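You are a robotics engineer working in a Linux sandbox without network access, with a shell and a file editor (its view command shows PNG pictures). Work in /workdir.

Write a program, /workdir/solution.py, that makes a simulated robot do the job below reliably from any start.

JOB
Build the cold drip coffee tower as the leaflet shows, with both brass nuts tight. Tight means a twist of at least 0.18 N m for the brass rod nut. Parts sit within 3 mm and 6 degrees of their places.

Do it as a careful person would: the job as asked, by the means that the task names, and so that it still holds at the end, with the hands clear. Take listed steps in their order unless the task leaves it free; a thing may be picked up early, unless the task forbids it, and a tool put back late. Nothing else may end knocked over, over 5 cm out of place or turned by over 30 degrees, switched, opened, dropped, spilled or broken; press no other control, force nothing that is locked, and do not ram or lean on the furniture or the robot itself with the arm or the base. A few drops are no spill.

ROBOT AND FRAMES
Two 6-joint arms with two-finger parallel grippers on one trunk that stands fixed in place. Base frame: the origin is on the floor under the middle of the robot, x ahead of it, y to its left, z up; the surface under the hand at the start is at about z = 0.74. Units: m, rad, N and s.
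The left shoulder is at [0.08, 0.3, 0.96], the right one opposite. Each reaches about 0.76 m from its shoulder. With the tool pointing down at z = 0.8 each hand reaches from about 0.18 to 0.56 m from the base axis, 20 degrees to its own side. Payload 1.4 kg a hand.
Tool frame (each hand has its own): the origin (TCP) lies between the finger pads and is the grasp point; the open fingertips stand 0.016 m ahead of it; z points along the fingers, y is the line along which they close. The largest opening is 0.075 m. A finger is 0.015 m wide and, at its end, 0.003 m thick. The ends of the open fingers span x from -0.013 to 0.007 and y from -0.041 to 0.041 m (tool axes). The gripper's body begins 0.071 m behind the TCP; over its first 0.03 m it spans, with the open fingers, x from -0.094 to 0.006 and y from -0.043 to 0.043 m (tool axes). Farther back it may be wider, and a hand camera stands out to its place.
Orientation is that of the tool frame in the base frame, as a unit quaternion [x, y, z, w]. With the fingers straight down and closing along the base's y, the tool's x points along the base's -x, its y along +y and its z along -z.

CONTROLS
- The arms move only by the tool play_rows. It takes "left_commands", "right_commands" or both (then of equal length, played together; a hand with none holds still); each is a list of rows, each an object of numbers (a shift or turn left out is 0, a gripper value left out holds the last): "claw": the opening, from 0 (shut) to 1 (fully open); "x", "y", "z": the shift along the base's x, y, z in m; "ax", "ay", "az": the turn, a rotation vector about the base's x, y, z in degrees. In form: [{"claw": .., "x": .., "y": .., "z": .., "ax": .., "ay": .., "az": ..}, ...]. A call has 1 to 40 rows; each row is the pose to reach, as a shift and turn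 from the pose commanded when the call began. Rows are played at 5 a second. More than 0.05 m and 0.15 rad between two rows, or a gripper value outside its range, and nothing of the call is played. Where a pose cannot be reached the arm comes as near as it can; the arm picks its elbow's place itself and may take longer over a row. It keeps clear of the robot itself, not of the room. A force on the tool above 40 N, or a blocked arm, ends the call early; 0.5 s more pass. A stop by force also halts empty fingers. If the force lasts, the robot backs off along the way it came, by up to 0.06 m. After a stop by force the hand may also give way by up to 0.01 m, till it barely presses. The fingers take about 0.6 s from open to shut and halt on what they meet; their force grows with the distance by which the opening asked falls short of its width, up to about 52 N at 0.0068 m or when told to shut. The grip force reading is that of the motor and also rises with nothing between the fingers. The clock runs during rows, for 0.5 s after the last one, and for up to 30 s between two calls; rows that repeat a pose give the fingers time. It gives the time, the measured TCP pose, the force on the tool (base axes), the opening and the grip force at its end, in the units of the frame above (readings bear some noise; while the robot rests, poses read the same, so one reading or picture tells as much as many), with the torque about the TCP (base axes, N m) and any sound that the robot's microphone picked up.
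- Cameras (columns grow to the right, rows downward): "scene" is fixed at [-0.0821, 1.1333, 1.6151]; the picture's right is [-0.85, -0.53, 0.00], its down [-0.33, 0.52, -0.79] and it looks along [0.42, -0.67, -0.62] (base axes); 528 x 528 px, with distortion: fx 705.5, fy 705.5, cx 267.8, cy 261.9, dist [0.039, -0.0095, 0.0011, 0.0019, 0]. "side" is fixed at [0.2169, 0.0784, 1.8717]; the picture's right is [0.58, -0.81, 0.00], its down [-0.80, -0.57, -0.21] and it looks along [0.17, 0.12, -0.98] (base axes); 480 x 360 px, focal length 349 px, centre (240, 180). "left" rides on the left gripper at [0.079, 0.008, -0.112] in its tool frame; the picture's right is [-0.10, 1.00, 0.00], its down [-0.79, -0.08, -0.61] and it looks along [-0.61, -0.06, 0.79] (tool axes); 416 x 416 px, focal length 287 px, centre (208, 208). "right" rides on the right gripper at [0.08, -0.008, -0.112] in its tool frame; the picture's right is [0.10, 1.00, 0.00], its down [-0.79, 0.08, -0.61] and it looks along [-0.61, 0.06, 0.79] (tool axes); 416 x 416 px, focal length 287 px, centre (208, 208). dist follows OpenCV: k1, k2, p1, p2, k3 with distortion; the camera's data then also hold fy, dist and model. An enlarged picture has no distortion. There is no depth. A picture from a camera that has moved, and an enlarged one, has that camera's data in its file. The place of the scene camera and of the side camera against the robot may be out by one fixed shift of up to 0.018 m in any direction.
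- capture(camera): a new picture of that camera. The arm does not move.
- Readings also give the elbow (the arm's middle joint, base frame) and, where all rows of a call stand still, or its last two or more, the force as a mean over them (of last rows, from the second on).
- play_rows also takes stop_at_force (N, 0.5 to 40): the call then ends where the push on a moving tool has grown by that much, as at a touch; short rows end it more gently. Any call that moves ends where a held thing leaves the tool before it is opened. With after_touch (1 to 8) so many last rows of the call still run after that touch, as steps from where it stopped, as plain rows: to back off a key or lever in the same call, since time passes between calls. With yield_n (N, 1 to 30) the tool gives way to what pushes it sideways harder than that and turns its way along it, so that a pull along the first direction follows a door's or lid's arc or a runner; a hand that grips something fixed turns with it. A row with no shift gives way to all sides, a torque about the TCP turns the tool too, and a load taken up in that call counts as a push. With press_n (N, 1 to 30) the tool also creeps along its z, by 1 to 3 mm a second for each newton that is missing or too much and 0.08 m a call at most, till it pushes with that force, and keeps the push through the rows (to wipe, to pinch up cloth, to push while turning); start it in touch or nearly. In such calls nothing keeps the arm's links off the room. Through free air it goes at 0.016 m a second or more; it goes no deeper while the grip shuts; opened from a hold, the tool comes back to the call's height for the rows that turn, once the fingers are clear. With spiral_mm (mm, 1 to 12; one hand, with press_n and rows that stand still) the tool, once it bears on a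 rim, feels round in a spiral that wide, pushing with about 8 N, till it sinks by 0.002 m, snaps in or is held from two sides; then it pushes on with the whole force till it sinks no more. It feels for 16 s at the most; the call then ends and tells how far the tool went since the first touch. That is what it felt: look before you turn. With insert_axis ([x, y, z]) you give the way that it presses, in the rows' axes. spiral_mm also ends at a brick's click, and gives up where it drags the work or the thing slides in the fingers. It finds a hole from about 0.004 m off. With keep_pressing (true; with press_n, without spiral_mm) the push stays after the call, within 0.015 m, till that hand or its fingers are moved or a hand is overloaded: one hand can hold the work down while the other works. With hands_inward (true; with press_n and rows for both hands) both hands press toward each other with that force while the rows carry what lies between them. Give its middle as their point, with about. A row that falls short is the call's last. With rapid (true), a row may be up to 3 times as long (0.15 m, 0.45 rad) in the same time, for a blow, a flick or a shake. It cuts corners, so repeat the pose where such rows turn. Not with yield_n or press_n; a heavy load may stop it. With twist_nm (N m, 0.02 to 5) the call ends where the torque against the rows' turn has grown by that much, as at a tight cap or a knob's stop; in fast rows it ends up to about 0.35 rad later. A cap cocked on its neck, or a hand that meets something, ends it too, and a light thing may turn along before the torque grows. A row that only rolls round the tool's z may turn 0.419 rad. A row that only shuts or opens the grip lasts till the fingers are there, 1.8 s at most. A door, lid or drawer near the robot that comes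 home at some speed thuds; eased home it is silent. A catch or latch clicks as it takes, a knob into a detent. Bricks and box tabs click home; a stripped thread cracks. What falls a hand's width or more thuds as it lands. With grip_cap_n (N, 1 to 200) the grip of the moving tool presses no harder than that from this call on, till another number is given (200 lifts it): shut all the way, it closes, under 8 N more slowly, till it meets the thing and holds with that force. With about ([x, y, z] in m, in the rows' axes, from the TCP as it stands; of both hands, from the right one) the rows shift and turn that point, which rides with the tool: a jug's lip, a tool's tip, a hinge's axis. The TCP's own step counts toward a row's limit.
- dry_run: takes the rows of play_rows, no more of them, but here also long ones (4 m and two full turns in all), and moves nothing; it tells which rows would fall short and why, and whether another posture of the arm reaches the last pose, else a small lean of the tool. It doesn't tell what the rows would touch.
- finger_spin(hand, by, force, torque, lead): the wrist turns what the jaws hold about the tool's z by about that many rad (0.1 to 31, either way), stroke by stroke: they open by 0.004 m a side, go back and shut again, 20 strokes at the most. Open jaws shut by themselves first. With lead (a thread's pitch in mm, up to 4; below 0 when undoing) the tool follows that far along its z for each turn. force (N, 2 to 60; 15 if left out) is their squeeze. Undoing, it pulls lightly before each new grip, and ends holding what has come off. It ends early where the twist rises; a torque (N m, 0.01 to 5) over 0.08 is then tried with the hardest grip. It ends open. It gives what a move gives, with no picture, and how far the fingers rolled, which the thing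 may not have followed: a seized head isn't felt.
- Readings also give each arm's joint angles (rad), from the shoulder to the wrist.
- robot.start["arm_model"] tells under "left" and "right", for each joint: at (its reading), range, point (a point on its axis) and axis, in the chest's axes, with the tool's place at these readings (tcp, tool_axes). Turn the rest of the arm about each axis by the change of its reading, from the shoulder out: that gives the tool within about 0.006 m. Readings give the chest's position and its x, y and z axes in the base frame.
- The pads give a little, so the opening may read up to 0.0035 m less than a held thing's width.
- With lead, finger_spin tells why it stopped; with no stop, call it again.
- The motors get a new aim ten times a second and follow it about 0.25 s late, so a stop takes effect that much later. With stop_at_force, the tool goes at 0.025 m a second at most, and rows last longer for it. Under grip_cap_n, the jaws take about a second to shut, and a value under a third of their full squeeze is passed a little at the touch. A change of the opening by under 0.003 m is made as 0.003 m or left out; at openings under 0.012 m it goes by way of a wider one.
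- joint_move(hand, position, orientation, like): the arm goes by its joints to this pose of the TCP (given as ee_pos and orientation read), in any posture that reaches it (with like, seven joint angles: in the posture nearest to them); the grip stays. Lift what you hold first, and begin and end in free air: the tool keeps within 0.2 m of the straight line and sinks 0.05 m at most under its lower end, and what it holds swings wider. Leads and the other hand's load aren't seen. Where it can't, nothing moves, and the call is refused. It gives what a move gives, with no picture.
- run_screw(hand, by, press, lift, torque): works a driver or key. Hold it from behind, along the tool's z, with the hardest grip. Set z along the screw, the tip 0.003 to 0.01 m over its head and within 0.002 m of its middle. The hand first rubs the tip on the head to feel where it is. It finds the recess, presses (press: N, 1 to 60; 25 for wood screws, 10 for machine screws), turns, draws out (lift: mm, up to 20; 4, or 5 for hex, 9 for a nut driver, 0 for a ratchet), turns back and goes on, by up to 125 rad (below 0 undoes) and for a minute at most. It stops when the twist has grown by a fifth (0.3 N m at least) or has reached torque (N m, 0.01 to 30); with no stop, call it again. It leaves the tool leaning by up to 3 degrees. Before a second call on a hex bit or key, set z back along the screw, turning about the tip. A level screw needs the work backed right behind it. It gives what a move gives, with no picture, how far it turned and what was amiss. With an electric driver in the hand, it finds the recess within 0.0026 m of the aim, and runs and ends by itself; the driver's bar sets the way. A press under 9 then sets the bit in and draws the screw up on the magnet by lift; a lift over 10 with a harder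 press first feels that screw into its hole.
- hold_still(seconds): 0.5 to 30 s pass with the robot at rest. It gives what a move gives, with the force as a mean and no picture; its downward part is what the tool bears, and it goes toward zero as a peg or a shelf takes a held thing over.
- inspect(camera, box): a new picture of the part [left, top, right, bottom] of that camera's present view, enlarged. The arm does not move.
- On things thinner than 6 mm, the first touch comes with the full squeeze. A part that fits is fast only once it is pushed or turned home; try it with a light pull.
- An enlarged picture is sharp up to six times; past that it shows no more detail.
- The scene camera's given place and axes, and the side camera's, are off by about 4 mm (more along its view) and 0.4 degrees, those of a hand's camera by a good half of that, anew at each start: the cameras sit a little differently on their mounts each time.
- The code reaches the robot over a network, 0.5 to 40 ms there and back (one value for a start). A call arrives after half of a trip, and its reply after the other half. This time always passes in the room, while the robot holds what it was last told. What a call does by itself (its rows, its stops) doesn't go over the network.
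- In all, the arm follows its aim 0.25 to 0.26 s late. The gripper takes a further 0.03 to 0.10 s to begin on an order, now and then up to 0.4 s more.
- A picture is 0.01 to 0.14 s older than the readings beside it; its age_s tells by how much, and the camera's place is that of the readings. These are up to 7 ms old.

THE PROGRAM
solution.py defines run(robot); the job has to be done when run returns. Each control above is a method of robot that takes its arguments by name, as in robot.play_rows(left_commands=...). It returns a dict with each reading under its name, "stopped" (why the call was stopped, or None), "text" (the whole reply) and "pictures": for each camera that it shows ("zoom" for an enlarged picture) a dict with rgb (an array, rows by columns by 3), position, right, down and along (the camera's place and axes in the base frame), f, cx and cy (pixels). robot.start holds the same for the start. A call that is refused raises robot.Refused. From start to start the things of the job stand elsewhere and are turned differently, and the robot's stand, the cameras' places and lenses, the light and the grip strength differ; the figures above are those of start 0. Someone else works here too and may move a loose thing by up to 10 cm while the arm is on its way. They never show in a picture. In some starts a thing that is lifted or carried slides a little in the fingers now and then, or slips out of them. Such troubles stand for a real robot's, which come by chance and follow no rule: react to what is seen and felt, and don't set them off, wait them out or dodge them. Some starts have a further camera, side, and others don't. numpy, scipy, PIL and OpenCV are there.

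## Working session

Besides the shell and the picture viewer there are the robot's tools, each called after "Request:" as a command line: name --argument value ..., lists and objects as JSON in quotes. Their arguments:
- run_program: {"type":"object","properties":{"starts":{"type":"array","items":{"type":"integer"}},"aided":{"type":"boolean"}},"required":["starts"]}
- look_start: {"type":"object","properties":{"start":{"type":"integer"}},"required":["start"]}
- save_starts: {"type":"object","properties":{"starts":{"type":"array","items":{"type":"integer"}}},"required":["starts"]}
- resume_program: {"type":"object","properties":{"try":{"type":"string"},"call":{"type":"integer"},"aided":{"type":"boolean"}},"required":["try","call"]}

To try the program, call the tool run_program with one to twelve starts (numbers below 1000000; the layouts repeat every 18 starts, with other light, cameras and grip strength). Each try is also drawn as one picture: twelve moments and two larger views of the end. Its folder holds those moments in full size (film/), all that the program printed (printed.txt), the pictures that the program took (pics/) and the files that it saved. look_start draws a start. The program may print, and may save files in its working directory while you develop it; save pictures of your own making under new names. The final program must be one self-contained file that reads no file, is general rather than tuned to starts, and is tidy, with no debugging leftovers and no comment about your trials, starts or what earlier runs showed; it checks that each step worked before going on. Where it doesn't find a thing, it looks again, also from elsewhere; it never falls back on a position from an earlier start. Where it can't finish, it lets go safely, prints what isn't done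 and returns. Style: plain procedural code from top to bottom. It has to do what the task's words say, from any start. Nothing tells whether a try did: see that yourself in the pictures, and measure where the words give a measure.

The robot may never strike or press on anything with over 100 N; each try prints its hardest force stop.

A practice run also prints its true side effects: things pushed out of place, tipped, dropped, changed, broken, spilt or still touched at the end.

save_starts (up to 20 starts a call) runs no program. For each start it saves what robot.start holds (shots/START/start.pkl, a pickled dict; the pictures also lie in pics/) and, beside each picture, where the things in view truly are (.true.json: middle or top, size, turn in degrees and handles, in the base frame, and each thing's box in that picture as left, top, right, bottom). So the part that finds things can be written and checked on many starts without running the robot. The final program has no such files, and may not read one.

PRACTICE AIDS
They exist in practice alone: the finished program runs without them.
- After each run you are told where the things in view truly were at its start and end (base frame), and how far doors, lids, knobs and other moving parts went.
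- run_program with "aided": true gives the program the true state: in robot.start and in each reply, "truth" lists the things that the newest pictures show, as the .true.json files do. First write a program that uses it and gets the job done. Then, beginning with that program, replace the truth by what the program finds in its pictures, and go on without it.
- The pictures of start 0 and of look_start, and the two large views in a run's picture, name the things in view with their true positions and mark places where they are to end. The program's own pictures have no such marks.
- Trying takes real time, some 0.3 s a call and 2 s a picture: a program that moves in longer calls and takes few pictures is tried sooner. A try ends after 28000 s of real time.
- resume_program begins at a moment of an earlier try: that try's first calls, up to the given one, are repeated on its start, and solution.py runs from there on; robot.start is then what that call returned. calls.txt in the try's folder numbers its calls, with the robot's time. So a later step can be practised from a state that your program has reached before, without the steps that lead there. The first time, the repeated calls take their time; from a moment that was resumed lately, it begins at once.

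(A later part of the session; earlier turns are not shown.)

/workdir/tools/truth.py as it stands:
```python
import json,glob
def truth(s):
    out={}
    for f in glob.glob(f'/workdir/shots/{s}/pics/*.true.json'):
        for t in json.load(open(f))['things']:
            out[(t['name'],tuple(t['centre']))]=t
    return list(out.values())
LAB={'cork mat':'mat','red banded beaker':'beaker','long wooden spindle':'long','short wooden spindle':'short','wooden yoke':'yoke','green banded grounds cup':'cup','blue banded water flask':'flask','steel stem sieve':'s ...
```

```bash
cd /workdir && cat src/60_survey.py; cat tools/dbg.py; cat tools/build.sh
```

```text
# ---------------------------------------------------------------- finding the things

FIXED_CAMERAS = {}
HAND_LENSES = {}
SEARCH_ORDER = ("leaflet", "base", "yoke", "yoke", "long", "long", "short", "short", "lid", "mat", "spreader",
                "valve", "flask", "beaker", "cup", "nut", "nut", "sieve")
SEARCH_YAWS = {"leaflet": range(-48, 49, 4), "base": range(0, 180, 8), "yoke": range(0, 180, 10)}
TABLE_MIDDLE, TABLE_REACH = np.array([0.55, 0.0, TABLE]), 0.85
# Postures of the left arm, high over everything, from which its camera sweeps its half of the table.
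OVERLOOKS = np.array([(1.0, -0.3, 1.8, 1.4, 0.4, 1.5), (0.4, 0.5, 0.9, 1.4, 0.3, 1.1), (-0.7, 0.0, 1.6, 1.2, -0.3, 1.5),
                      (-0.3, -0.2, 1.8, 1.35, 0.0, 0.0), (-0.8, -0.3, 1.8, 1.4, -0.1, -1.2),
                      (-0.3, 0.3, 1.2, 1.3, -0.3, -1.5), (0.8, 0.1, 1.6, 1.2, 0.5, -1.4), (0.7, -0.2, 1.8, 1.35, 0.0, 0.0)])


def lens_now(camera):
    if camera in FIXED_CAMERAS:
        return FIXED_CAMERAS[camera]
    return dict(HAND_LENSES[camera], T=tool_now(camera) @ ARMS[camera]["camera"])


def hide_arms(view):
    """Takes the arms out of a view's clear part. Round the fingers, what is plainly too bright or colourful stays."""
    fingers = dict(view, clear=np.ones_like(view["clear"]))
    for hand in HANDS:
        for centres, (_, side, piece) in zip(body_at(hand, links_now(hand), ARMS[hand]["opening"]), BODY):
            cover(fingers if side else view, centres, piece[:, 3] * 1.15 + (1 if hand == view["camera"] else 2) * MM)
    if "maps" in view:
        colourful = sum(view["maps"][m] // 4 for m in (WOOD, CORK, BRASS, BLUE)) > 38
        plain = view["rgb"].max(2) > np.where(colourful, 45, 130)
        view["clear"] &= fingers["clear"] | cv2.erode(plain.astype(np.uint8), np.ones((5, 5)))
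    return view


def park(robot, hand, points=TABLE_MIDDLE + grid(0.5, 0.05) * [0.5, 1, 0]):
    """Folds an arm away at its side, where it hides the fewest of the points from the fixed cameras."""
    postures = np.array([(yaw * SIDE[hand], -0.45, 1.95, 1.4, 0, 0) for yaw in (1.3, 0.7, 1.9)])
    hidden = sum(in_the_way(hand, postures[:, None], lens["T"][:3, 3], points).mean(1) for lens in FIXED_CAMERAS.values())
    goal = postures[np.argmin(hidden + np.array([0, 0.02, 0.05]))]
    return np.abs(links_now(hand) - goal).max() < 0.2 or travel(robot, hand, goal)


def take_view(robot, camera, centre=None, radius=0.0):
    """A new view of a camera, or an enlarged one of a ball round centre."""
    lens = lens_now(camera)
    share = 1.0
    if centre is not None:
        share = 2 * radius * lens["f"] / np.linalg.norm(centre - lens["T"][:3, 3]) / lens["size"].min()
    if share > 0.8 and camera in HANDS:
        picture = robot.capture(camera=camera)["pictures"][camera]
    else:
        half = lens["size"] * np.clip(share, 1 / 6, 0.8) / 2
        middle = np.clip(project(lens, centre), half, lens["size"] - half)
        box = np.r_[middle - half, middle + half].round().astype(int).tolist()
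        picture = robot.inspect(camera=camera, box=box)["pictures"]["zoom"]
    view = dict(make_view(picture, camera), T=lens["T"].copy())
    if camera in HANDS:
        view["gears"] = ARMS[camera]["gears"]
    return hide_arms(view)


def take_mosaic(robot, camera):
    """A fixed camera's whole view, three times as sharp."""
    w, h = (FIXED_CAMERAS[camera]["size"] // 3).tolist()
    tiles = [robot.inspect(camera=camera, box=[w * i, h * j, w * (i + 1), h * (j + 1)])["pictures"]["zoom"]
             for j in range(3) for i in range(3)]
    view = make_view(join_tiles(tiles, robot.start["pictures"][camera], 3), camera)
    return hide_arms(dict(view, T=FIXED_CAMERAS[camera]["T"].copy()))


def likely_places(view, kind, centre, reach, lean):
    """Patch by patch of the table, where a view looks most like a thing of this kind, and how much."""
    form = SHAPES[kind]
    step = max(2.5 * MM, form["radius"] / 22)
    shifts, patch = grid(17 * step, step), grid(15 * step + min(form["radius"], 0.03), step)
    shifts = shifts[np.abs(shifts).max(1) < 12.5 * step]
    found = []
    for spot in centre + grid(reach + 8 * step, 24 * step):
        pixels = project(view, spot + form["pieces"][0].mean(0) + patch)[None]
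        clear = sample(view["clear"], pixels)
        own, table = ((sample(view["maps"][m], pixels) * clear > 100).sum() for m in (form["material"][0], TABLETOP))
        if own > 5 and table > 0.15 * len(patch):
            for yaw in range(0, 360, 10) if lean % 180 else SEARCH_YAWS.get(kind, [0]):
                thing = {"kind": kind, "T": resting(kind, *spot[:2], yaw * DEG, lean * DEG)}
                scores = contrast(view, outline(view, thing), shifts, step)
                found.append((scores.max(), shifted(thing["T"], shifts[scores.argmax()])))
    return found


def least_support(thing):
    return 0.42 if is_vessel(thing) else 0.57


def candidates(views, kind, centre, reach, obstacles, lean=0):
    """The likeliest poses, apart from each other and from the obstacles, where a thing of this kind may stand."""
    places, poses = [place for view in views for place in likely_places(view, kind, centre, reach, lean)], []
    most = max(5, 2 * len(views))
    for score, T in sorted(places, key=lambda place: -place[0])[:12 * most]:
        new = all(np.linalg.norm((T - other)[:3, 2:] * [0.03, 1]) > 0.02 for other in poses)
        if new and score > 0.1 and len(poses) < most and room_around(apply(T, SHAPES[kind]["points"]), 0.0, obstacles) > -4 * MM:
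            poses.append(T)
    return poses


def hunt(views, kind, centre=TABLE_MIDDLE, reach=TABLE_REACH, leans=(0,)):
    """Seeks a thing that rests on the table, in what the known things leave of the views."""
    views = [dict(view, clear=view["clear"].copy()) for view in views]
    for view in views:
        for thing in surroundings():
            for piece in SHAPES[thing["kind"]]["pieces"]:
                cover(view, apply(thing["T"], piece[::3]), 0.8 * MM)
    best, best_share = None, 0.0
    slides = np.arange(-4, 5) * 0.04 if kind == "leaflet" else [0.0]
    starts = [T for lean in leans for T in candidates(views, kind, centre, reach, THINGS, lean)]
    for T in [T @ upright(0, y, 0) for T in starts for y in slides]:
        thing = {"kind": kind, "T": T, "seat": np.eye(4)} if kind == "base" else {"kind": kind, "T": T}
        size = max(1.0, SHAPES[kind]["radius"] / 0.07)
        fit(views, [thing], [on_table(thing, 10 * size)], np.array([4, 3, 2, 1.5]) * size)
        share, visible = support(views, thing, within=1.2 * size)
        if share * min(1, visible / 0.7) > max(best_share, least_support(thing)):
            best, best_share = thing, share * min(1, visible / 0.7)
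    return best


def shows_yaw(thing):
    return thing["kind"] in SEARCH_YAWS or np.sin(lean_of(thing["T"])) > 0.5


def on_table(thing, shift):
    return loosen(thing, (shift, shift, 0), (0, 0, shift * shows_yaw(thing)))


def missing_kinds():
    kinds = list(SEARCH_ORDER)
    for thing in THINGS:
        kinds.remove(thing["kind"])
    return kinds


def hunt_missing(views):
    for kind in missing_kinds():
        thing = hunt(views, kind)
        if thing:
            THINGS.append(thing)


def landmarks():
    return [thing for thing in THINGS if thing["kind"] != "leaflet"]


def loose_parts():
    return [thing for thing in landmarks() if "seat" not in thing]


def the(kind):
    return next(thing for thing in THINGS if thing["kind"] == kind)


def surroundings():
    return THINGS + [TRUNK]


def register(view):
    """Turns and shifts one view onto the known things. Tells whether it then suits them."""
    before = view["T"]
    aim_view(view, landmarks(), *((10, (-6, -3, 0, 3, 6)) if view["camera"] in HANDS else (4, (0,))))
    fit([view], landmarks(), [loosen(view, 15, 2)], (10, 8, 6, 4, 3), surroundings())
    supports = [(thing, *support([view], thing, surroundings(), 2.5)) for thing in landmarks()]
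    suits = [share > least_support(thing) + 0.1 for thing, share, visible in supports if visible > 0.5]
    if sum(suits) < max(3, 0.7 * len(suits)):
        view["T"] = before
        return False
    return True


def adjust_all(views, reaches):
    """Fits the things' places, the fixed cameras and both arms' calibrations to all views at once."""
    loose = [on_table(thing, 40) for thing in landmarks()]
    for view in views:
        if view["camera"] in HANDS:
            hand = view["camera"]
            camera, basis = camera_basis(hand, view["gears"])
            loose.append(dict(loosen(view, 0.6, 0.12, (hand, ARMS[hand]["calibration"], basis)), home=camera))
        else:
            loose.append(loosen(view, 20, 1))
    changes = fit(views, landmarks(), loose, reaches, surroundings())
    for hand, change in changes.items():
        calibrate(hand, ARMS[hand]["calibration"] + change)


def vantage(hand, target, azimuth, elevation):
    """A free posture in which the hand's camera looks at the target, as nearly as may be from these angles."""
    angles = RANDOM.uniform([-2.4, 0.25], [2.4, 1.3], (1200, 2))
    sight = np.array([-np.sin(20 * DEG), 0, np.cos(20 * DEG)])
    tools = np.array([tool_pose(target, a, 70 * DEG - e)
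                      @ pose(np.eye(3), -ARMS[hand]["camera"][:3, 3] - sight * RANDOM.uniform(0.24, 0.42))
                      for a, e in angles])
    links, eyes = solve_joints(hand, tools), (tools @ ARMS[hand]["camera"])[:, :3, 3]
    good = (joint_room(hand, links) > 0.1) & (links[:, 2] > STEADY_ELBOW)
    good &= ~in_the_way(OTHER[hand], links_now(OTHER[hand]), eyes, target)
    for thing in without(surroundings(), *landmarks()):
        good &= ~crossed(thing, target, eyes, np.full(len(tools), -1))
    good[good] = (travel_clearance(hand, links[good]) > 0.035) & (arms_apart(hand, links[good], links_now(OTHER[hand])) > 0.1)
    if not good.any():
        return None
    hiding = sum(in_the_way(hand, links[good], lens["T"][:3, 3], target) for lens in FIXED_CAMERAS.values())
    return links[good][(np.linalg.norm(wrap(angles[good] - [azimuth, elevation]), axis=1) + 0.4 * hiding).argmin()]


def look_at(robot, hand, target, azimuth, elevation):
    goal = vantage(hand, target, azimuth, elevation)
    return goal is not None and travel(robot, hand, goal, None if ARMS[hand]["held"] else FULL_OPENING)


def bearing(hand, point):
    return np.arctan2(*(point - ARMS[hand]["mount"][:3, 3])[1::-1])


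def sweep(robot, hand):
    """Views of the hand's half of the table; they also show where its fingertips are."""
    shots = []
    for posture in OVERLOOKS * [SIDE[hand], 1, 1, 1, SIDE[hand], SIDE[hand]]:
        if travel(robot, hand, posture, FULL_OPENING):
            shots.append((robot.capture(camera=hand)["pictures"][hand], ARMS[hand]["gears"]))
    park(robot, hand)
    TABLE_TINT[hand] = table_tint(np.hstack([picture["rgb"] for picture, _ in shots]))
    arm, tips = ARMS[hand], {"kind": "fingertips", "T": np.eye(4)}
    views = [dict(make_view(picture, hand), gears=gears, T=arm["given_camera"]) for picture, gears in shots]
    fit(views, [tips], [loosen(tips, 3)], (6, 6, 4, 3, 2, 1.5))
    arm["given_camera"] = inverse(tips["T"]) @ arm["given_camera"]
    calibrate(hand, arm["calibration"])
    return [dict(hide_arms(dict(view, T=lens_now(hand)["T"])), T=camera_basis(hand, view["gears"])[0]) for view in views]


def take_stock(views):
    """Seeks the missing things, and anew those that the views don't bear out well."""
    for thing in landmarks():
        share, visible = support(views, thing, surroundings())
        if share < least_support(thing) + 0.12 or visible < 0.5:
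            THINGS[:] = without(THINGS, thing)
    for leaflet in without(THINGS, *landmarks()):
        fit(views, [leaflet], [on_table(leaflet, 40)], (25, 12, 6), surroundings())
        if support(views, leaflet, surroundings(), 5)[0] < least_support(leaflet):
            THINGS[:] = landmarks()
    hunt_missing(views)


def piece_together(views):
    """Starts from the first view that shows enough things, and adds the views that suit what is known.
    Returns those views."""
    for first in views:
        THINGS.clear()
        hunt_missing([first])
        if len(landmarks()) > 5:
            break
    placed = [first]
    for _ in range(3):
        placed += [view for view in without(views, *placed) if register(view)]
        adjust_all(placed, (4, 3, 2))
        for view in without(views, *placed):
            if view["camera"] in HANDS:
                view["T"] = camera_basis(view["camera"], view["gears"])[0]
                if sum(other["camera"] == view["camera"] for other in placed) > 2:
                    placed.append(view)
        adjust_all(placed, (4, 2))
        take_stock(placed)
        if len(placed) == len(views):
            break
    return placed


def survey(robot):
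    """Finds all things and calibrates the arms and cameras on them. Tells whether no part is missing."""
    for camera, picture in robot.start["pictures"].items():
        if camera in HANDS:
            HAND_LENSES[camera] = lens_of(picture)
            set_up_arm(robot.start, camera)
        else:
            FIXED_CAMERAS[camera], TABLE_TINT[camera] = lens_of(picture), table_tint(picture["rgb"])
    for hand in HANDS:
        park(robot, hand)
    views = [take_mosaic(robot, camera) for camera in sorted(FIXED_CAMERAS)] + sweep(robot, "left") + sweep(robot, "right")
    views = piece_together(views)
    for attempt in range(3):
        for hand in HANDS:
            outermost = max(landmarks(), key=lambda thing: thing["T"][:2, 3] @ [1, SIDE[hand]])
            targets = [middle_of(thing) for thing in [outermost] + [t for t in THINGS if t["kind"] == "base"] * 2]
            if attempt:
                targets = [np.array([x, y * SIDE[hand], TABLE]) for x in (0.35, 0.65) for y in (0.1, 0.35, 0.6)]
            for target, aside in zip(targets, (0.0, -0.8, 0.8) * 2):
                if look_at(robot, hand, target, bearing(hand, target) + aside * (-1) ** attempt, 0.4 + 0.3 * attempt):
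                    views.append(take_view(robot, hand))
                    fit(views[-1:], landmarks(), [loosen(views[-1], 3, 0.5)], (8, 5, 3), surroundings())
            park(robot, hand)
        adjust_all(views, (2, 1.5, 1.5))
        take_stock(views)
        if not missing_kinds():
            break
    known = {view["camera"]: dict(FIXED_CAMERAS[view["camera"]], T=view["T"]) for view in views if "gears" not in view}
    FIXED_CAMERAS.clear()
    FIXED_CAMERAS.update(known)
    return missing_kinds() in ([], ["leaflet"])


import sys,glob,pickle,time,json
sys.path.insert(0,'/workdir/tools')
for _f in sorted(glob.glob('/workdir/src/*.py')): exec(compile(open(_f).read(),_f,'exec'))
from truth import LAB
np.set_printoptions(precision=2,suppress=True,linewidth=220)
def draw(view,things,k=2,crop=None):
    I=cv2.resize(np.clip(view['rgb'],0,255).astype(np.uint8),None,fx=k,fy=k,interpolation=cv2.INTER_CUBIC)
    for t in things:
        e=outline(view,t,things)
        for p in project(view,e[0]):
            if abs(p).max()<5000: cv2.circle(I,tuple((((p+.5)*k-.5)*16).round().astype(int)),10,(255,0,255),-1,cv2.LINE_AA,4)
    c=cv2.resize(view['clear'],None,fx=k,fy=k,interpolation=0); I[cv2.morphologyEx(c,cv2.MORPH_GRADIENT,np.ones((2,2)))>0]=(255,255,0)
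    return I
COL=np.array([(140,60,0),(255,170,80),(255,255,0),(0,0,255),(255,0,0),(0,255,0),(160,160,160),(0,0,0),(0,255,255)],np.float32)
def labels(view):
    S=np.stack([view['maps'][m]*w for m,w in zip(range(9),[.95,.9,1,1,.93,1,.9,0,.6])]); return (COL[S.argmax(0)]*S.max(0)[...,None]).astype(np.uint8)
def save(ims,cols,f='/tmp/m.png',size=None):
    if size: ims=[cv2.resize(i,(size,size*i.shape[0]//i.shape[1]),interpolation=cv2.INTER_AREA) for i in ims]
    h=max(i.shape[0] for i in ims); w=max(i.shape[1] for i in ims)
    M=np.zeros((h*((len(ims)+cols-1)//cols),w*cols,3),np.uint8)
    for k,i in enumerate(ims): M[k//cols*h:k//cols*h+i.shape[0],k%cols*w:k%cols*w+i.shape[1]]=i
    cv2.imwrite(f,M[:,:,::-1])
def from_truth(T): return [dict(kind=LAB[t['name']],T=upright(*t['centre'][:2],TABLE,t['yaw']*DEG)) for t in T]
def plot(series,w=300,h=240,title='',line=False):
    I=np.full((h,w,3),255,np.uint8); X=np.concatenate([np.asarray(s[0],float) for s in series]);Y=np.concatenate([np.asarray(s[1],float) for s in series])
    x0,x1,y0,y1=X.min(),X.max()+1e-9,Y.min(),Y.max()+1e-9
    f=lambda x,y:(int(8+(x-x0)/(x1-x0)*(w-16)),int(h-8-(y-y0)/(y1-y0)*(h-30)))
    cv2.line(I,f(x0,0),f(x1,0),(200,200,200));cv2.line(I,f(0,y0),f(0,y1),(200,200,200)); cv2.rectangle(I,(0,0),(w-1,h-1),(0,0,0))
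    for s,c in zip(series,[(255,0,0),(0,150,0),(0,0,255),(0,0,0),(200,0,200),(0,170,170)]*9):
        P=[f(x,y) for x,y in zip(*s)]
        for p in P: cv2.circle(I,p,2,c,-1)
        if line: cv2.polylines(I,[np.array(P,np.int32)],False,c)
    cv2.putText(I,'%s x%.3g..%.3g y%.3g..%.3g'%(title,x0,x1,y0,y1),(3,12),0,.38,(0,0,0)); return I
def load(f):
    D=pickle.load(open(glob.glob(f)[0],'rb')); TABLE_TINT.update(D['tint']); ARMS.update(D['arms']); THINGS[:]=D['things']; V=[]
    for v in D['views']:
        rgb=cv2.imdecode(v['jpg'],1).astype(np.float32); h,w=rgb.shape[:2]
        V.append(dict(v,rgb=cv2.GaussianBlur(rgb,(0,0),.7),raw=rgb,maps=material_maps(rgb,TABLE_TINT[v['camera']]),clear=np.unpackbits(v['clear'])[:h*w].reshape(h,w)))
    return V,D
def crop(view,things,p,r,size=400,dots=True):
    c=project(view,np.array(p,float)); k=size/(2*r*view['f']/np.linalg.norm(p-view['T'][:3,3]))
    M=np.array([[k,0,size/2-k*c[0]],[0,k,size/2-k*c[1]]]); I=cv2.warpAffine(np.clip(view.get('raw',view['rgb']),0,255).astype(np.uint8),M,(size,size),flags=cv2.INTER_CUBIC)
    for t in things if dots else []:
        for q in project(view,outline(view,t,things)[0])*k+M[:,2]:
            if abs(q).max()<5000: cv2.circle(I,tuple((q*16).round().astype(int)),12,(255,0,255),-1,cv2.LINE_AA,4)
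    return I
def residuals(R,V,things,kinds):
    for v in V:
        for t in things:
            k=pixels_per_mm(v,t)
            if t['kind'] not in kinds or k<.8 or not in_sight(v,t): continue
            e=outline(v,t,things); m=find_edges(v,e,int(3*k+1))
            if not m or not len(m['points']): continue
            idx=[np.abs(e[0]-p).sum(1).argmin() for p in m['points']]
            P=apply(inverse(t['T']),m['points'])*1e3; N=e[1][idx]@t['T'][:3,:3]
            for p,n,o,mat in zip(P,N,m['offset']/k,m['material']):
                if t['kind'] in('base','yoke') and mat!=STONE and abs(p[0])>50: p[0]-=70*np.sign(p[0])
                r=np.hypot(*p[:2]); nr=(n[:2]@p[:2])/r
                if t['kind']=='base' and mat==STONE: r=95 if abs(p[0])>94.2 else 50; nr=np.hypot(*n[:2])
                if t['kind']=='yoke' and abs(abs(p[1])-15)<.001: r=15.1; nr=abs(n[1])
                side=abs(n[2])<.06
                R.setdefault((t['kind'],int(mat),-1 if side else round(p[2],1),round(float(r),1)),[]).append((nr,n[2],o,k))
def report(R):
    last=None
    for key in sorted(R):
        A=np.array(R[key])
        if len(A)<25: continue
        w=A[:,3].copy()
        for _ in range(8):
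            x=np.linalg.solve((A[:,:2].T*w)@A[:,:2]+.5*np.eye(2),(A[:,:2].T*w)@A[:,2]); e=A[:,2]-A[:,:2]@x; w=A[:,3]/(1+(e/.5)**2)
        if key[0]!=last: print('\n'+key[0],end=': '); last=key[0]
        print(f"m{key[1]} r{key[3]}{x[0]:+.1f}"+(f" z{key[2]}{x[1]:+.1f}" if key[2]>=0 else '')+f" ({np.median(abs(e)):.1f})",end='; ')
    print()
def marks(v,t,r=.03,size=400):
    p=middle_of(t); w=dict(v,raw=v['raw']*(.7+.3*v['clear'][...,None])+(1-v['clear'][...,None])*[0,0,50]); I=crop(w,[],p,r,size)
    c=project(v,p); k=size/(2*r*v['f']/np.linalg.norm(p-v['T'][:3,3])); e=outline(v,t,surroundings()); tol=max(1.2,1.2*pixels_per_mm(v,t)); m=find_edges(v,e,int(2*tol))
    f=lambda q:tuple((((q-c)*k+size/2)*16).round().astype(int))
    for q in project(v,e[0]): cv2.circle(I,f(q),14,(255,0,255),-1,cv2.LINE_AA,4)
    if m:
        for q,o in zip(m['pixels'],m['offset']): cv2.circle(I,f(q),16,(0,255,0) if abs(o)<tol else (255,0,0),-1,cv2.LINE_AA,4)
    cv2.putText(I,'%s %.2f/%.1f'%(v['camera'],*support([v],t,surroundings())),(4,14),0,.5,(255,255,0)); return I
#!/bin/bash
# build.sh final | build.sh dev [stop step] [state.pkl] [extra hook file]
cd /workdir; cat src/*.py > solution.py
if [ "$1" != final ]; then
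  cat dev/hooks.py >> solution.py
  echo "STOP = ${2:-99}" >> solution.py
  python3 -c "import sys,base64;f='$3';print('import base64\nRESUME =', 'base64.b64decode(%r)'%base64.b64encode(open(f,'rb').read()) if f not in ('','-') else None)" >> solution.py
  [ -n "$4" ] && cat $4 >> solution.py
fi
python3 -c "import solution" && wc -l solution.py
```

```bash
cd /workdir && cat src/70_grasp.py src/80_steps.py
```

```text
# ---------------------------------------------------------------- choosing grasps

# For each kind: how high over its foot the fingertips end and how wide it is there (mm), and the squeeze (N).
GRIPS = {"mat": (3.5, 58, 20), "beaker": (35, 56, 25), "long": (76, 26, 48), "short": (50, 26, 48),
         "yoke": (2, 68, 48), "cup": (30, 54, 25), "sieve": (32, 12, 25), "spreader": (5, 56, 25),
         "nut": (3, 26, 25), "flask": (50, 56, 25), "valve": (88, 12, 48), "lid": (5.5, 58, 25)}
TILTS = np.r_[-24:42:7, 44:86:4] * DEG
HEADINGS = np.arange(0, 360, 6) * DEG


def grasps(kind, tilts=TILTS):
    """Tool poses in a part's own frame, by tilt and heading."""
    heights = (GRIPS[kind][0] + 5 * (np.cos(tilts) + np.abs(np.sin(tilts)))) * MM
    return np.array([[tool_pose(UP * height, heading, tilt) @ pose(np.eye(3), -PAD) for heading in HEADINGS]
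                     for height, tilt in zip(heights, tilts)])


def wide_opening(kind):
    return min(FULL_OPENING, (GRIPS[kind][1] + 20) * MM)


def narrow_opening(kind):
    return min(FULL_OPENING, (GRIPS[kind][1] + (6 if kind == "mat" else 10)) * MM)


def on_tower(T):
    return T[2, 3] > TABLE + 0.012 and lean_of(T) < 1


def taking_opening(kind, T):
    return narrow_opening(kind) if on_tower(T) else wide_opening(kind)


def strain(hand, tools, drop, lift, opening, things):
    """How awkward it is to bring the tool down from lift over each pose, to it or to a height of up
    to drop over it; infinite where it can't be done. Returns the costs for some such heights, and these."""
    ends = drop * np.array([1, 0.7, 0.45, 0.2, 0] if drop else [0])
    room, free, elbow, costs = np.inf, 0.04, np.inf, []
    for z in np.r_[np.linspace(lift, drop + 0.012, 3), ends]:
        links = solve_joints(hand, shifted(tools, UP * z))
        room, elbow = np.minimum(room, joint_room(hand, links)), np.minimum(elbow, links[..., 2])
        free = np.where(room > 0.03, free, 0.0)
        free[free > MM] = np.minimum(free[free > MM], clearance(hand, links[free > MM], opening, things))
        cost = 0.1 / room.clip(0.03) + 4 * MM / free.clip(MM)
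        cost += 11 * (0.95 - elbow).clip(0) ** 2 + 25 * (STEADY_ELBOW - elbow).clip(0)
        costs.append(np.where(free > MM, cost + links[..., 4:] ** 2 @ [1, 0.15] + 4 * np.sqrt(z) + 80 * z, np.inf))
    return np.array(costs[3:]), ends


def strain_at(hand, part, T, drop, lift, opening):
    things = without(THINGS, part) + [dict(part, T=T)]
    costs = strain(hand, T @ grasps(part["kind"]), drop, lift, opening, things)[0]
    return costs.min(0) + 0.5 * (TILTS[:, None] - 0.3) ** 2


def taking_strain(hand, part, T):
    """The strain of each grasp on a part that stands at T; grasps like those that failed cost more.
    On the tower, the fingertips may come to rest on a rim a little short of their usual depth."""
    kind = part["kind"]
    alike = [np.linalg.norm((T @ grasps(kind) - tool) * [1, 1, 1, 10], axis=(2, 3)) < 0.6 for tool in part.get("failed", [])]
    return strain_at(hand, part, T, 3 * MM * on_tower(T), hover_height(kind), taking_opening(kind, T)) + 2 * sum(alike)


def over_stroke(costs, angle):
    """For each heading, the worst cost along a clockwise turn by this angle."""
    return np.max([np.roll(costs, k, -1) for k in range(round(angle / HEADINGS[1]) + 1)], 0)


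def best_grasp(kind, taking, leaving):
    """The cost and index of the best grasp for both ends of a move. Only the yoke's heading carries over."""
    if kind == "yoke":
        total = taking + np.minimum(leaving, np.roll(leaving, len(HEADINGS) // 2, 1))
    else:
        total = taking + leaving.min(1, keepdims=True)
    return total.min(), np.unravel_index(total.argmin(), total.shape)


def hover_height(kind):
    return max(0.04, SHAPES[kind]["height"] - GRIPS[kind][0] * MM + 0.02)


def free_spots(part, hands):
    """Poses on the table, in front of the base and beside it, where the part would stand well clear of all else;
    those that are handiest for the hands come first."""
    base, form = the("base")["T"][:3, 3], SHAPES[part["kind"]]
    spots = np.array([upright(base[0] + x, base[1] + y, TABLE, RANDOM.uniform(0, 2 * np.pi))
                      for x in np.arange(form["radius"] - 0.215, 0.13, 0.035) for y in np.arange(-0.45, 0.46, 0.035)
                      if x < -0.1 or abs(y) > 0.2])
    spots = spots[room_around(apply_each(spots, form["points"][::7]), 0.0, without(surroundings(), part)) > 0.03]
    reaches = np.array([np.linalg.norm((spots - ARMS[hand]["mount"])[:, :2, 3], axis=1) for hand in hands])
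    return spots[np.argsort(np.abs(reaches - 0.42).max(0) + RANDOM.uniform(0, 0.1, len(spots)))]


def plan_move(part, place):
    """The hand and grasp with which to take a part, and where to bring it: to its place if one grasp
    serves both ends, else to a spot on the table where it can be taken anew. None if there is no way."""
    kind = part["kind"]
    taking = {hand: taking_strain(hand, part, part["T"]) for hand in HANDS}
    leaving = {hand: over_stroke(strain_at(hand, part, pose_of(place), place["drop"], place["over"] + 0.02,
                                           narrow_opening(kind)), place["turn"]) for hand in HANDS}
    takers, leavers = ([hand for hand in HANDS if np.isfinite(costs[hand].min())] for costs in (taking, leaving))
    if not (takers and leavers):
        return None
    cost, index, hand = min(best_grasp(kind, taking[hand], leaving[hand]) + (hand,) for hand in HANDS)
    plans = [(cost, hand, grasps(kind)[index], place)]
    if cost > 2.5 + sum(min(costs[hand].min() for hand in HANDS) for costs in (taking, leaving)):
        for T in free_spots(part, [min(HANDS, key=lambda h: costs[h].min()) for costs in (taking, leaving)])[:20]:
            between = {hand: taking_strain(hand, part, T) for hand in {*takers, *leavers}}
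            cost, index, hand = min(best_grasp(kind, taking[hand], between[hand]) + (hand,) for hand in takers)
            cost += min(best_grasp(kind, between[h], leaving[h])[0] for h in leavers)
            if np.isfinite(cost):
                plans.append((cost + 1.5, hand, grasps(kind)[index], table_place(T)))
            if len(plans) == 5:
                break
    cost, *plan = min(plans, key=lambda plan: plan[0])
    return plan if np.isfinite(cost) else None


def slope_cost(tools):
    """Fingers that close on a sloping line would catch under a round part."""
    return 40 * tools[..., 2, 1] ** 2


def plan_righting(part):
    """The hand and grasp with which to take a toppled part, and a place on the table where it is let go:
    upright if that can be done, else on its side, or tipped so far that it sinks onto its foot. None if there is no way."""
    kind = part["kind"]
    lift, opening, tools = hover_height(kind), wide_opening(kind), grasps(kind, np.arange(-148, 149, 4) * DEG)
    takes = part["T"] @ tools
    takes[..., 2, 3] += (TABLE + 9 * MM - apply_each(takes, PAD[None])[..., 0, 2]).clip(0)
    taking = {hand: strain(hand, takes, 0, lift, opening, THINGS)[0][0] + slope_cost(takes) for hand in HANDS}
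    for lean, drop in ((0, 4.5 * MM), (TOPPLED[kind][0], 4.5 * MM) if kind in TOPPLED else (65, 0.03)):
        plans = [(np.inf,)]
        for hand in [hand for hand in HANDS if np.isfinite(taking[hand].min())]:
            rows = np.isfinite(taking[hand].min(1))
            for spot in free_spots(part, [hand])[:6]:
                poses = np.array([resting(kind, *spot[:2, 3], yaw, lean * DEG) @ upright(0, 0, 0, spin)
                                  for yaw in HEADINGS for spin in (0, np.pi)])
                leaving = strain(hand, poses @ tools[rows, :1], drop, lift + drop, opening, without(THINGS, part))[0].min(0)
                # With its foot away from the robot, a lying part is easiest to stand up.
                leaving += 2 * poses[:, :3, 2] @ turn(UP * bearing(hand, spot[:3, 3]))[:, 0] * (kind in TOPPLED)
                cost, index = best_grasp(kind, taking[hand][rows], leaving)
                plans.append((cost, hand, inverse(part["T"]) @ takes[rows][index],
                              table_place(poses[leaving[index[0]].argmin()], drop)))
        cost, *plan = min(plans, key=lambda plan: plan[0])
        if np.isfinite(cost):
            return plan
    return None


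def table_place(T, drop=4.5 * MM):
    return {"T": T, "gate": 0.0, "over": drop + 0.01, "drop": drop, "turn": 0.0, "leeway": 6 * MM}


def pose_of(place):
    """A place on the tower goes with the part that it lies on."""
    return place["on"]["T"] @ inverse(place["on"]["seat"]) @ place["seat"] if "seat" in place else place["T"]


# ---------------------------------------------------------------- taking and placing

def holding(hand):
    """Tells whether the hand still has its part; if not, that part counts as lost."""
    arm = ARMS[hand]
    if arm["held"] and arm["opening"] < 0.35 * GRIPS[arm["held"]["kind"]][1] * MM:
        arm["held"].update(lost=True, fallen=True)
        arm["held"] = None
    return arm["held"] is not None


def reach_for(robot, hand, part, grasp):
    """Brings the hand down to a pose on a part, guided by its camera. Tells whether it got there,
    and by how much the hand truly stands off its reckoned place."""
    kind, expected, pad = part["kind"], part["T"], pose(np.eye(3), PAD)
    views = watch(robot, part, middle_of(part), 0.16)
    moved = notice_moves(views, expected[:3, 3])
    for height in (SHAPES[kind]["height"] - (GRIPS[kind][0] - 8) * MM, 0.0):
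        # The second, grazing view may show no more than half of a glossy part's outline.
        if not refit(views, part, on_table(part, 5)) and (height or support(views, part, surroundings())[0] < 0.4):
            part["lost"] = True
        error = arm_error(views, hand, middle_of(part))
        target = shifted(part["T"] @ grasp, -error)
        if part.get("lost") or moved or np.linalg.norm(twist_between(expected, part["T"]) * [1, 1, 1, 0, 0, 0.1]) > 0.01:
            return False, error
        if height:
            glide(robot, hand, shifted(target, UP * height))
            views = [take_view(robot, hand)]
    if not poise(robot, hand, pad, target @ pad, 5 * MM, 1.1 * MM):
        return False, error
    dip(robot, hand, PAD, apply(target, PAD)[2])
    return apply(tool_now(hand), PAD)[2] < apply(target, PAD)[2] + 3 * MM, error


def pick(robot, hand, part, grasp):
    """Takes a part up. Tells whether the hand then holds it."""
    arm, kind = ARMS[hand], part["kind"]
    over = shifted(part["T"] @ grasp, UP * hover_height(kind))
    if not travel(robot, hand, solve_joints(hand, over), taking_opening(kind, part["T"])):
        return False
    there, error = reach_for(robot, hand, part, grasp)
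    if there:
        set_opening(robot, hand, 0, GRIPS[kind][2])
        arm["held"], arm["grip"] = part, inverse(tool_now(hand)) @ shifted(part["T"], -error)
        arm["grip"][1, 3] = 0
    glide(robot, hand, shifted(tool_now(hand), UP * (over - tool_now(hand))[2, 3]), 0.01, free=False)
    return holding(hand)


def sight_load(robot, hand, centre, slide=0.2):
    """Measures how the held part lies against the things round centre. Tells from how many sides it was seen."""
    arm = ARMS[hand]
    part = arm["held"]
    sides = examine(robot, part, centre, slide)[1]
    if sides:
        arm["grip"] = inverse(tool_now(hand)) @ part["T"]
    part["T"] = tool_now(hand) @ arm["grip"]
    return sides


def bring_observer(robot, hand, centre, attempt):
    """Has the idle hand's camera look at centre from the working hand's side."""
    sight = centre - lens_now(hand)["T"][:3, 3]
    aside, elevation = ((75, 25), (45, 20), (110, 35))[attempt % 3]
    look_at(robot, OTHER[hand], centre, np.arctan2(sight[1], sight[0]) + SIDE[hand] * aside * DEG, elevation * DEG)


def plan_placing(hand, place):
    """The easiest of the turns that the held part may have at its place, and how far over that it is let go."""
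    part = ARMS[hand]["held"]
    turns = np.array([upright(0, 0, 0, yaw) for yaw in ((0, np.pi) if part["kind"] == "yoke" else HEADINGS)])
    tools = pose_of(place) @ turns @ inverse(ARMS[hand]["grip"])
    for highest in (place["drop"], min(2 * place["drop"], place["drop"] + 3 * MM)):
        costs, drops = strain(hand, tools, highest, place["over"] + 0.015, narrow_opening(part["kind"]), without(THINGS, part))
        costs = over_stroke(costs + slope_cost(tools), place["turn"])
        level, index = np.unravel_index(costs.argmin(), costs.shape)
        if np.isfinite(costs.min()):
            return turns[index], drops[level]
    return None, 0.0


def line_up(robot, hand, place, turned, attempt):
    """Brings the held part just over the mouth of its fit, till it is seen to be on course.
    Later attempts aim a little aside. Returns the part's goal, or None."""
    arm = ARMS[hand]
    part = arm["held"]
    aside = 1.2 * MM * (attempt > 1) * turn(UP * 2.4 * attempt)[0]
    above = shifted(pose_of(place) @ turned, UP * (place["over"] + 0.02)) @ inverse(arm["grip"])
    if not (travel(robot, hand, solve_joints(hand, above)) and holding(hand)):
        return None
    centre = pose_of(place)[:3, 3] + UP * place["over"]
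    vantages = [0, 1, 2] if "seat" in place else []
    if vantages and not can_see(OTHER[hand], part):
        bring_observer(robot, hand, centre, vantages.pop(0))
    for look in range(7):
        sides = sight_load(robot, hand, centre, 1.0 if attempt and not look else 0.2)
        while sides < 2 and vantages:
            bring_observer(robot, hand, centre, vantages.pop(0))
            sides = sight_load(robot, hand, centre)
        goal = shifted(pose_of(place) @ turned, aside)
        over, mouth = (shifted(goal, UP * place[level]) for level in ("over", "gate"))
        miss = course(hand, arm["grip"], over)[1]
        if not (holding(hand) and (sides or "seat" not in place)) or np.linalg.norm(miss * [1, 1, 0, 0.1, 0.1, 0.1]) > 0.035:
            break
        miss *= [1, 1, 0, 0.012, 0.012, 0.06 * (part["kind"] == "yoke")]
        if look and np.linalg.norm(miss) < place["leeway"] * (0.9 + look / 8):
            ready = place["gate"] in (0, place["over"]) or poise(robot, hand, arm["grip"], mouth, 6 * MM, place["leeway"] / 2)
            return goal if ready and holding(hand) else None
        if not (poise(robot, hand, arm["grip"], over, 7 * MM, place["leeway"] / 2) and holding(hand)):
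            break
    return None


def press(robot, hand, goal, gate):
    """Sinks the held plug through a neck's mouth to its goal by the shoulder alone, pushing harder bit by bit.
    The shoulder's lag tells the force; the other motors take up their share of it, so that their joints stay put
    and the plug stays upright. Then it eases off. Tells whether the plug went home."""
    arm = ARMS[hand]
    plug, before, trim = arm["held"], arm["gears"], np.zeros(6)
    if not dip(robot, hand, arm["grip"][:3, 3], goal[2, 3] + gate - MM, 1.5 * MM):
        return False
    lever = -jacobian(frames_at(hand, links_now(hand)), tool_now(hand)[:3, 3])[2]
    lead, (down, up) = lever / STIFFNESS, usual_drag(before) * SHOULDER
    for _ in range(30):
        force = max(0.0, (arm["aim"] - arm["gears"] - down)[1] / lead[1])
        height = (plug["T"] - goal)[2, 3] + force * FLEX
        if force > (27 if height > 3 * MM else 7):
            break
        trim[3:] += (before - arm["gears"])[3:]
        aim = np.where(SHOULDER, arm["gears"] + down + 2 * lead, before + trim + 1.3 * lead) + force * lead
        if not (play(robot, hand, [aim] * 3) and holding(hand)):
            break
    play(robot, hand, [arm["gears"] + 0.9 * up + lead * left - SHOULDER * (force - left) * FLEX / lever[1]
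                       for left in np.linspace(force, 0, 8)])
    return holding(hand) and height < 5.5 * MM


def lower(robot, hand, goal, gate, drop):
    """Lowers the held part through the mouth of its fit, to the height drop over its goal.
    Tells whether it is there, or at least so deep in its fit that it can't miss its seat."""
    arm = ARMS[hand]
    part, grip = arm["held"], arm["grip"]
    foot, floor = grip[:3, 3], goal[2, 3] + drop
    if part["kind"] == "valve" and gate:
        return press(robot, hand, goal, gate)
    if gate - drop > 7 * MM and not dip(robot, hand, foot, goal[2, 3] + gate - 7 * MM, 2.5 * MM):
        return False
    if part["kind"] in ("long", "short"):
        # In a light grip, a spindle follows its rod instead of binding on it.
        set_opening(robot, hand, 0, 12)
    forget_friction(hand)
    stalls = 0
    while part["T"][2, 3] > floor + 12 * MM and stalls < 3 and holding(hand):
        z = max(part["T"][2, 3] - 0.03, floor + 5 * MM)
        glide(robot, hand, shifted(goal, UP * (z - goal[2, 3])) @ inverse(grip), 0.006, free=False)
        stalls += int((part["T"][2, 3] - z) / (7 * MM))
    if part["T"][2, 3] < floor + 15 * MM:
        dip(robot, hand, foot, floor, MM)
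    return holding(hand) and part["T"][2, 3] < floor + np.clip(0.4 * (gate - drop), 2.5 * MM, 0.025)


def ease_off(robot, hand, opening):
    """Takes the strain out of the arm, and opens the hand."""
    play(robot, hand, [ARMS[hand]["gears"]])
    set_opening(robot, hand, opening)


def withdraw(robot, hand, place):
    """Draws the held part up out of its fit, with no more than a light pull. Tells whether it came free."""
    part, tool, seat, gain = ARMS[hand]["held"], tool_now(hand), pose_of(place)[:3, 3], np.inf
    near = np.linalg.norm(part["T"][:2, 3] - seat[:2]) < 0.02
    while near and gain > 5 * MM and part["T"][2, 3] < seat[2] + place["over"] + 8 * MM and holding(hand):
        z = tool_now(hand)[2, 3]
        glide(robot, hand, shifted(tool, UP * (z + 0.015 - tool[2, 3])), 0.01, free=False)
        gain = tool_now(hand)[2, 3] - z
    return gain > 5 * MM or part["T"][2, 3] > seat[2] + place["gate"] + 5 * MM


def let_go(robot, hand, place, drop):
    """Leaves the held part in or over its place, and draws the hand up."""
    kind = ARMS[hand]["held"]["kind"]
    ARMS[hand]["held"] = None
    ease_off(robot, hand, narrow_opening(kind))
    lift = min(place["over"] - drop, TABLE + ROD_TOP + 0.03 - tool_now(hand)[2, 3])
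    glide(robot, hand, shifted(tool_now(hand), UP * max(hover_height(kind), lift)), 0.012)


def put(robot, hand, place):
    """Sets the held part into a place and lets go. Tells whether it got that far."""
    part = ARMS[hand]["held"]
    withdraw(robot, hand, place)
    for attempt in range(4):
        turned, drop = plan_placing(hand, place) if holding(hand) else (None, 0.0)
        if turned is None:
            break
        goal = line_up(robot, hand, place, turned, attempt)
        home = goal is not None and lower(robot, hand, goal, place["gate"], drop)
        home = home and (not place["turn"] or start_thread(robot, hand, place))
        # A part that has caught in its fit is left there: a harder pull would lift the tower.
        if home or (holding(hand) and not withdraw(robot, hand, place)):
            part["lost"] = part["fallen"] = "seat" not in place and (drop > 5 * MM or lean_of(pose_of(place)) > 1)
            let_go(robot, hand, place, drop)
            return True
    return False


def set_down(robot, hand):
    """Leaves the held part on a free spot of the table, upright if the grasp allows it.
    Tells whether the hand is then empty."""
    part = ARMS[hand]["held"]
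    for lean, drop in ((0.0, 4.5 * MM), (0.0, 0.02), (np.pi / 2, 0.02), (np.pi, 0.02)):
        for T in free_spots(part, [hand])[:30]:
            if holding(hand):
                put(robot, hand, table_place(resting(part["kind"], *T[:2, 3], yaw_of(T), lean), drop))
    return not holding(hand)


def lift_nearer(robot, hand, part):
    """Pinches a part as little short of its middle as need be, and stands it nearer. Tells whether there was a way to try."""
    kind, heading = part["kind"], bearing(hand, middle_of(part))
    height, width, _ = GRIPS[kind]
    for short in np.arange(2, 6 + width / 4, 2):
        spot = part["T"][:3, 3] + turn(UP * heading) @ [-short * MM, 0, (height + 5) * MM]
        tools = np.array([tool_pose(spot, heading, tilt * DEG) @ upright(*-PAD) for tilt in range(30, 90)])
        costs = strain(hand, tools, 0, hover_height(kind), wide_opening(kind), THINGS)[0][0]
        if np.isfinite(costs.min()):
            return not pick(robot, hand, part, inverse(part["T"]) @ tools[costs.argmin()]) or set_down(robot, hand)
    return False


def drag_nearer(robot, hand, part):
    """Drags a flat part toward the robot, with shut fingers in its hole. Tells whether there was a way to try."""
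    heading = bearing(hand, middle_of(part))
    inward = -turn(UP * heading)[:, 0]
    spot = part["T"][:3, 3] + UP * (SHAPES[part["kind"]]["height"] + 5 * MM) + inward * 4 * MM
    tools = np.array([tool_pose(spot, heading + aside * DEG, tilt) @ upright(0, 0, 0, roll * DEG) @ upright(*-PAD)
                      for tilt in TILTS[8:] for aside in (-12, 0, 12) for roll in range(-105, 106, 15)])
    pull = inward * np.clip(np.linalg.norm((part["T"] - ARMS[hand]["mount"])[:2, 3]) - 0.66, 0.03, 0.08)
    costs = sum(strain(hand, shifted(tools, pull * share), 0, 0.03, 0.0, without(THINGS, part))[0][0] for share in (0, 0.5, 1))
    tool = tools[costs.argmin()]
    if np.isfinite(costs.min()) and travel(robot, hand, solve_joints(hand, shifted(tool, UP * 0.03)), 0.0):
        if reach_for(robot, hand, part, inverse(part["T"]) @ tool)[0]:
            way = np.array([shifted(tool_now(hand), pull * share) for share in np.linspace(0, 1, 16)])
            follow(robot, hand, solve_joints(hand, way) + SHOULDER * 0.03, free=False)
            part["T"], part["lost"] = shifted(part["T"], pull), True
        glide(robot, hand, shifted(tool_now(hand), UP * 0.04), 0.01, free=False)
    return np.isfinite(costs.min())


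def draw_nearer(robot, part):
    """Fetches a part that stands too far off for a proper grasp. Tells whether there was a way to try."""
    distance, hand = min((np.linalg.norm((part["T"] - ARMS[h]["mount"])[:2, 3]), h) for h in HANDS)
    fetch = drag_nearer if part["kind"] in ("lid", "yoke") else lift_nearer
    return distance > 0.62 and park(robot, OTHER[hand], middle_of(part)[None]) and fetch(robot, hand, part)


def seated(robot, hand, part, place):
    """Looks at a part that a hand has let go, in doubt from other sides too. Tells whether it sits in its place."""
    for attempt in range(3):
        if attempt:
            bring_observer(robot, hand, middle_of(part), attempt)
        part["T"] = upright(*pose_of(place)[:3, 3], yaw_of(part["T"]))
        views, sides = examine(robot, part, middle_of(part), 0.6)
        ideal = dict(part, T=upright(*pose_of(place)[:3, 3], yaw_of(part["T"])))
        near = np.linalg.norm(middle_of(part) - middle_of(ideal)) < 2 * place["leeway"] and lean_of(part["T"]) < 4 * DEG
        shares = [support(views, thing, without(surroundings(), part))[0] for thing in (part, ideal)]
        if sides and (near or shares[1] > shares[0] - 0.08):
            part["lost"] = part["fallen"] = False
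            return True
    part["lost"] = part["fallen"] = not sides
    return False
```

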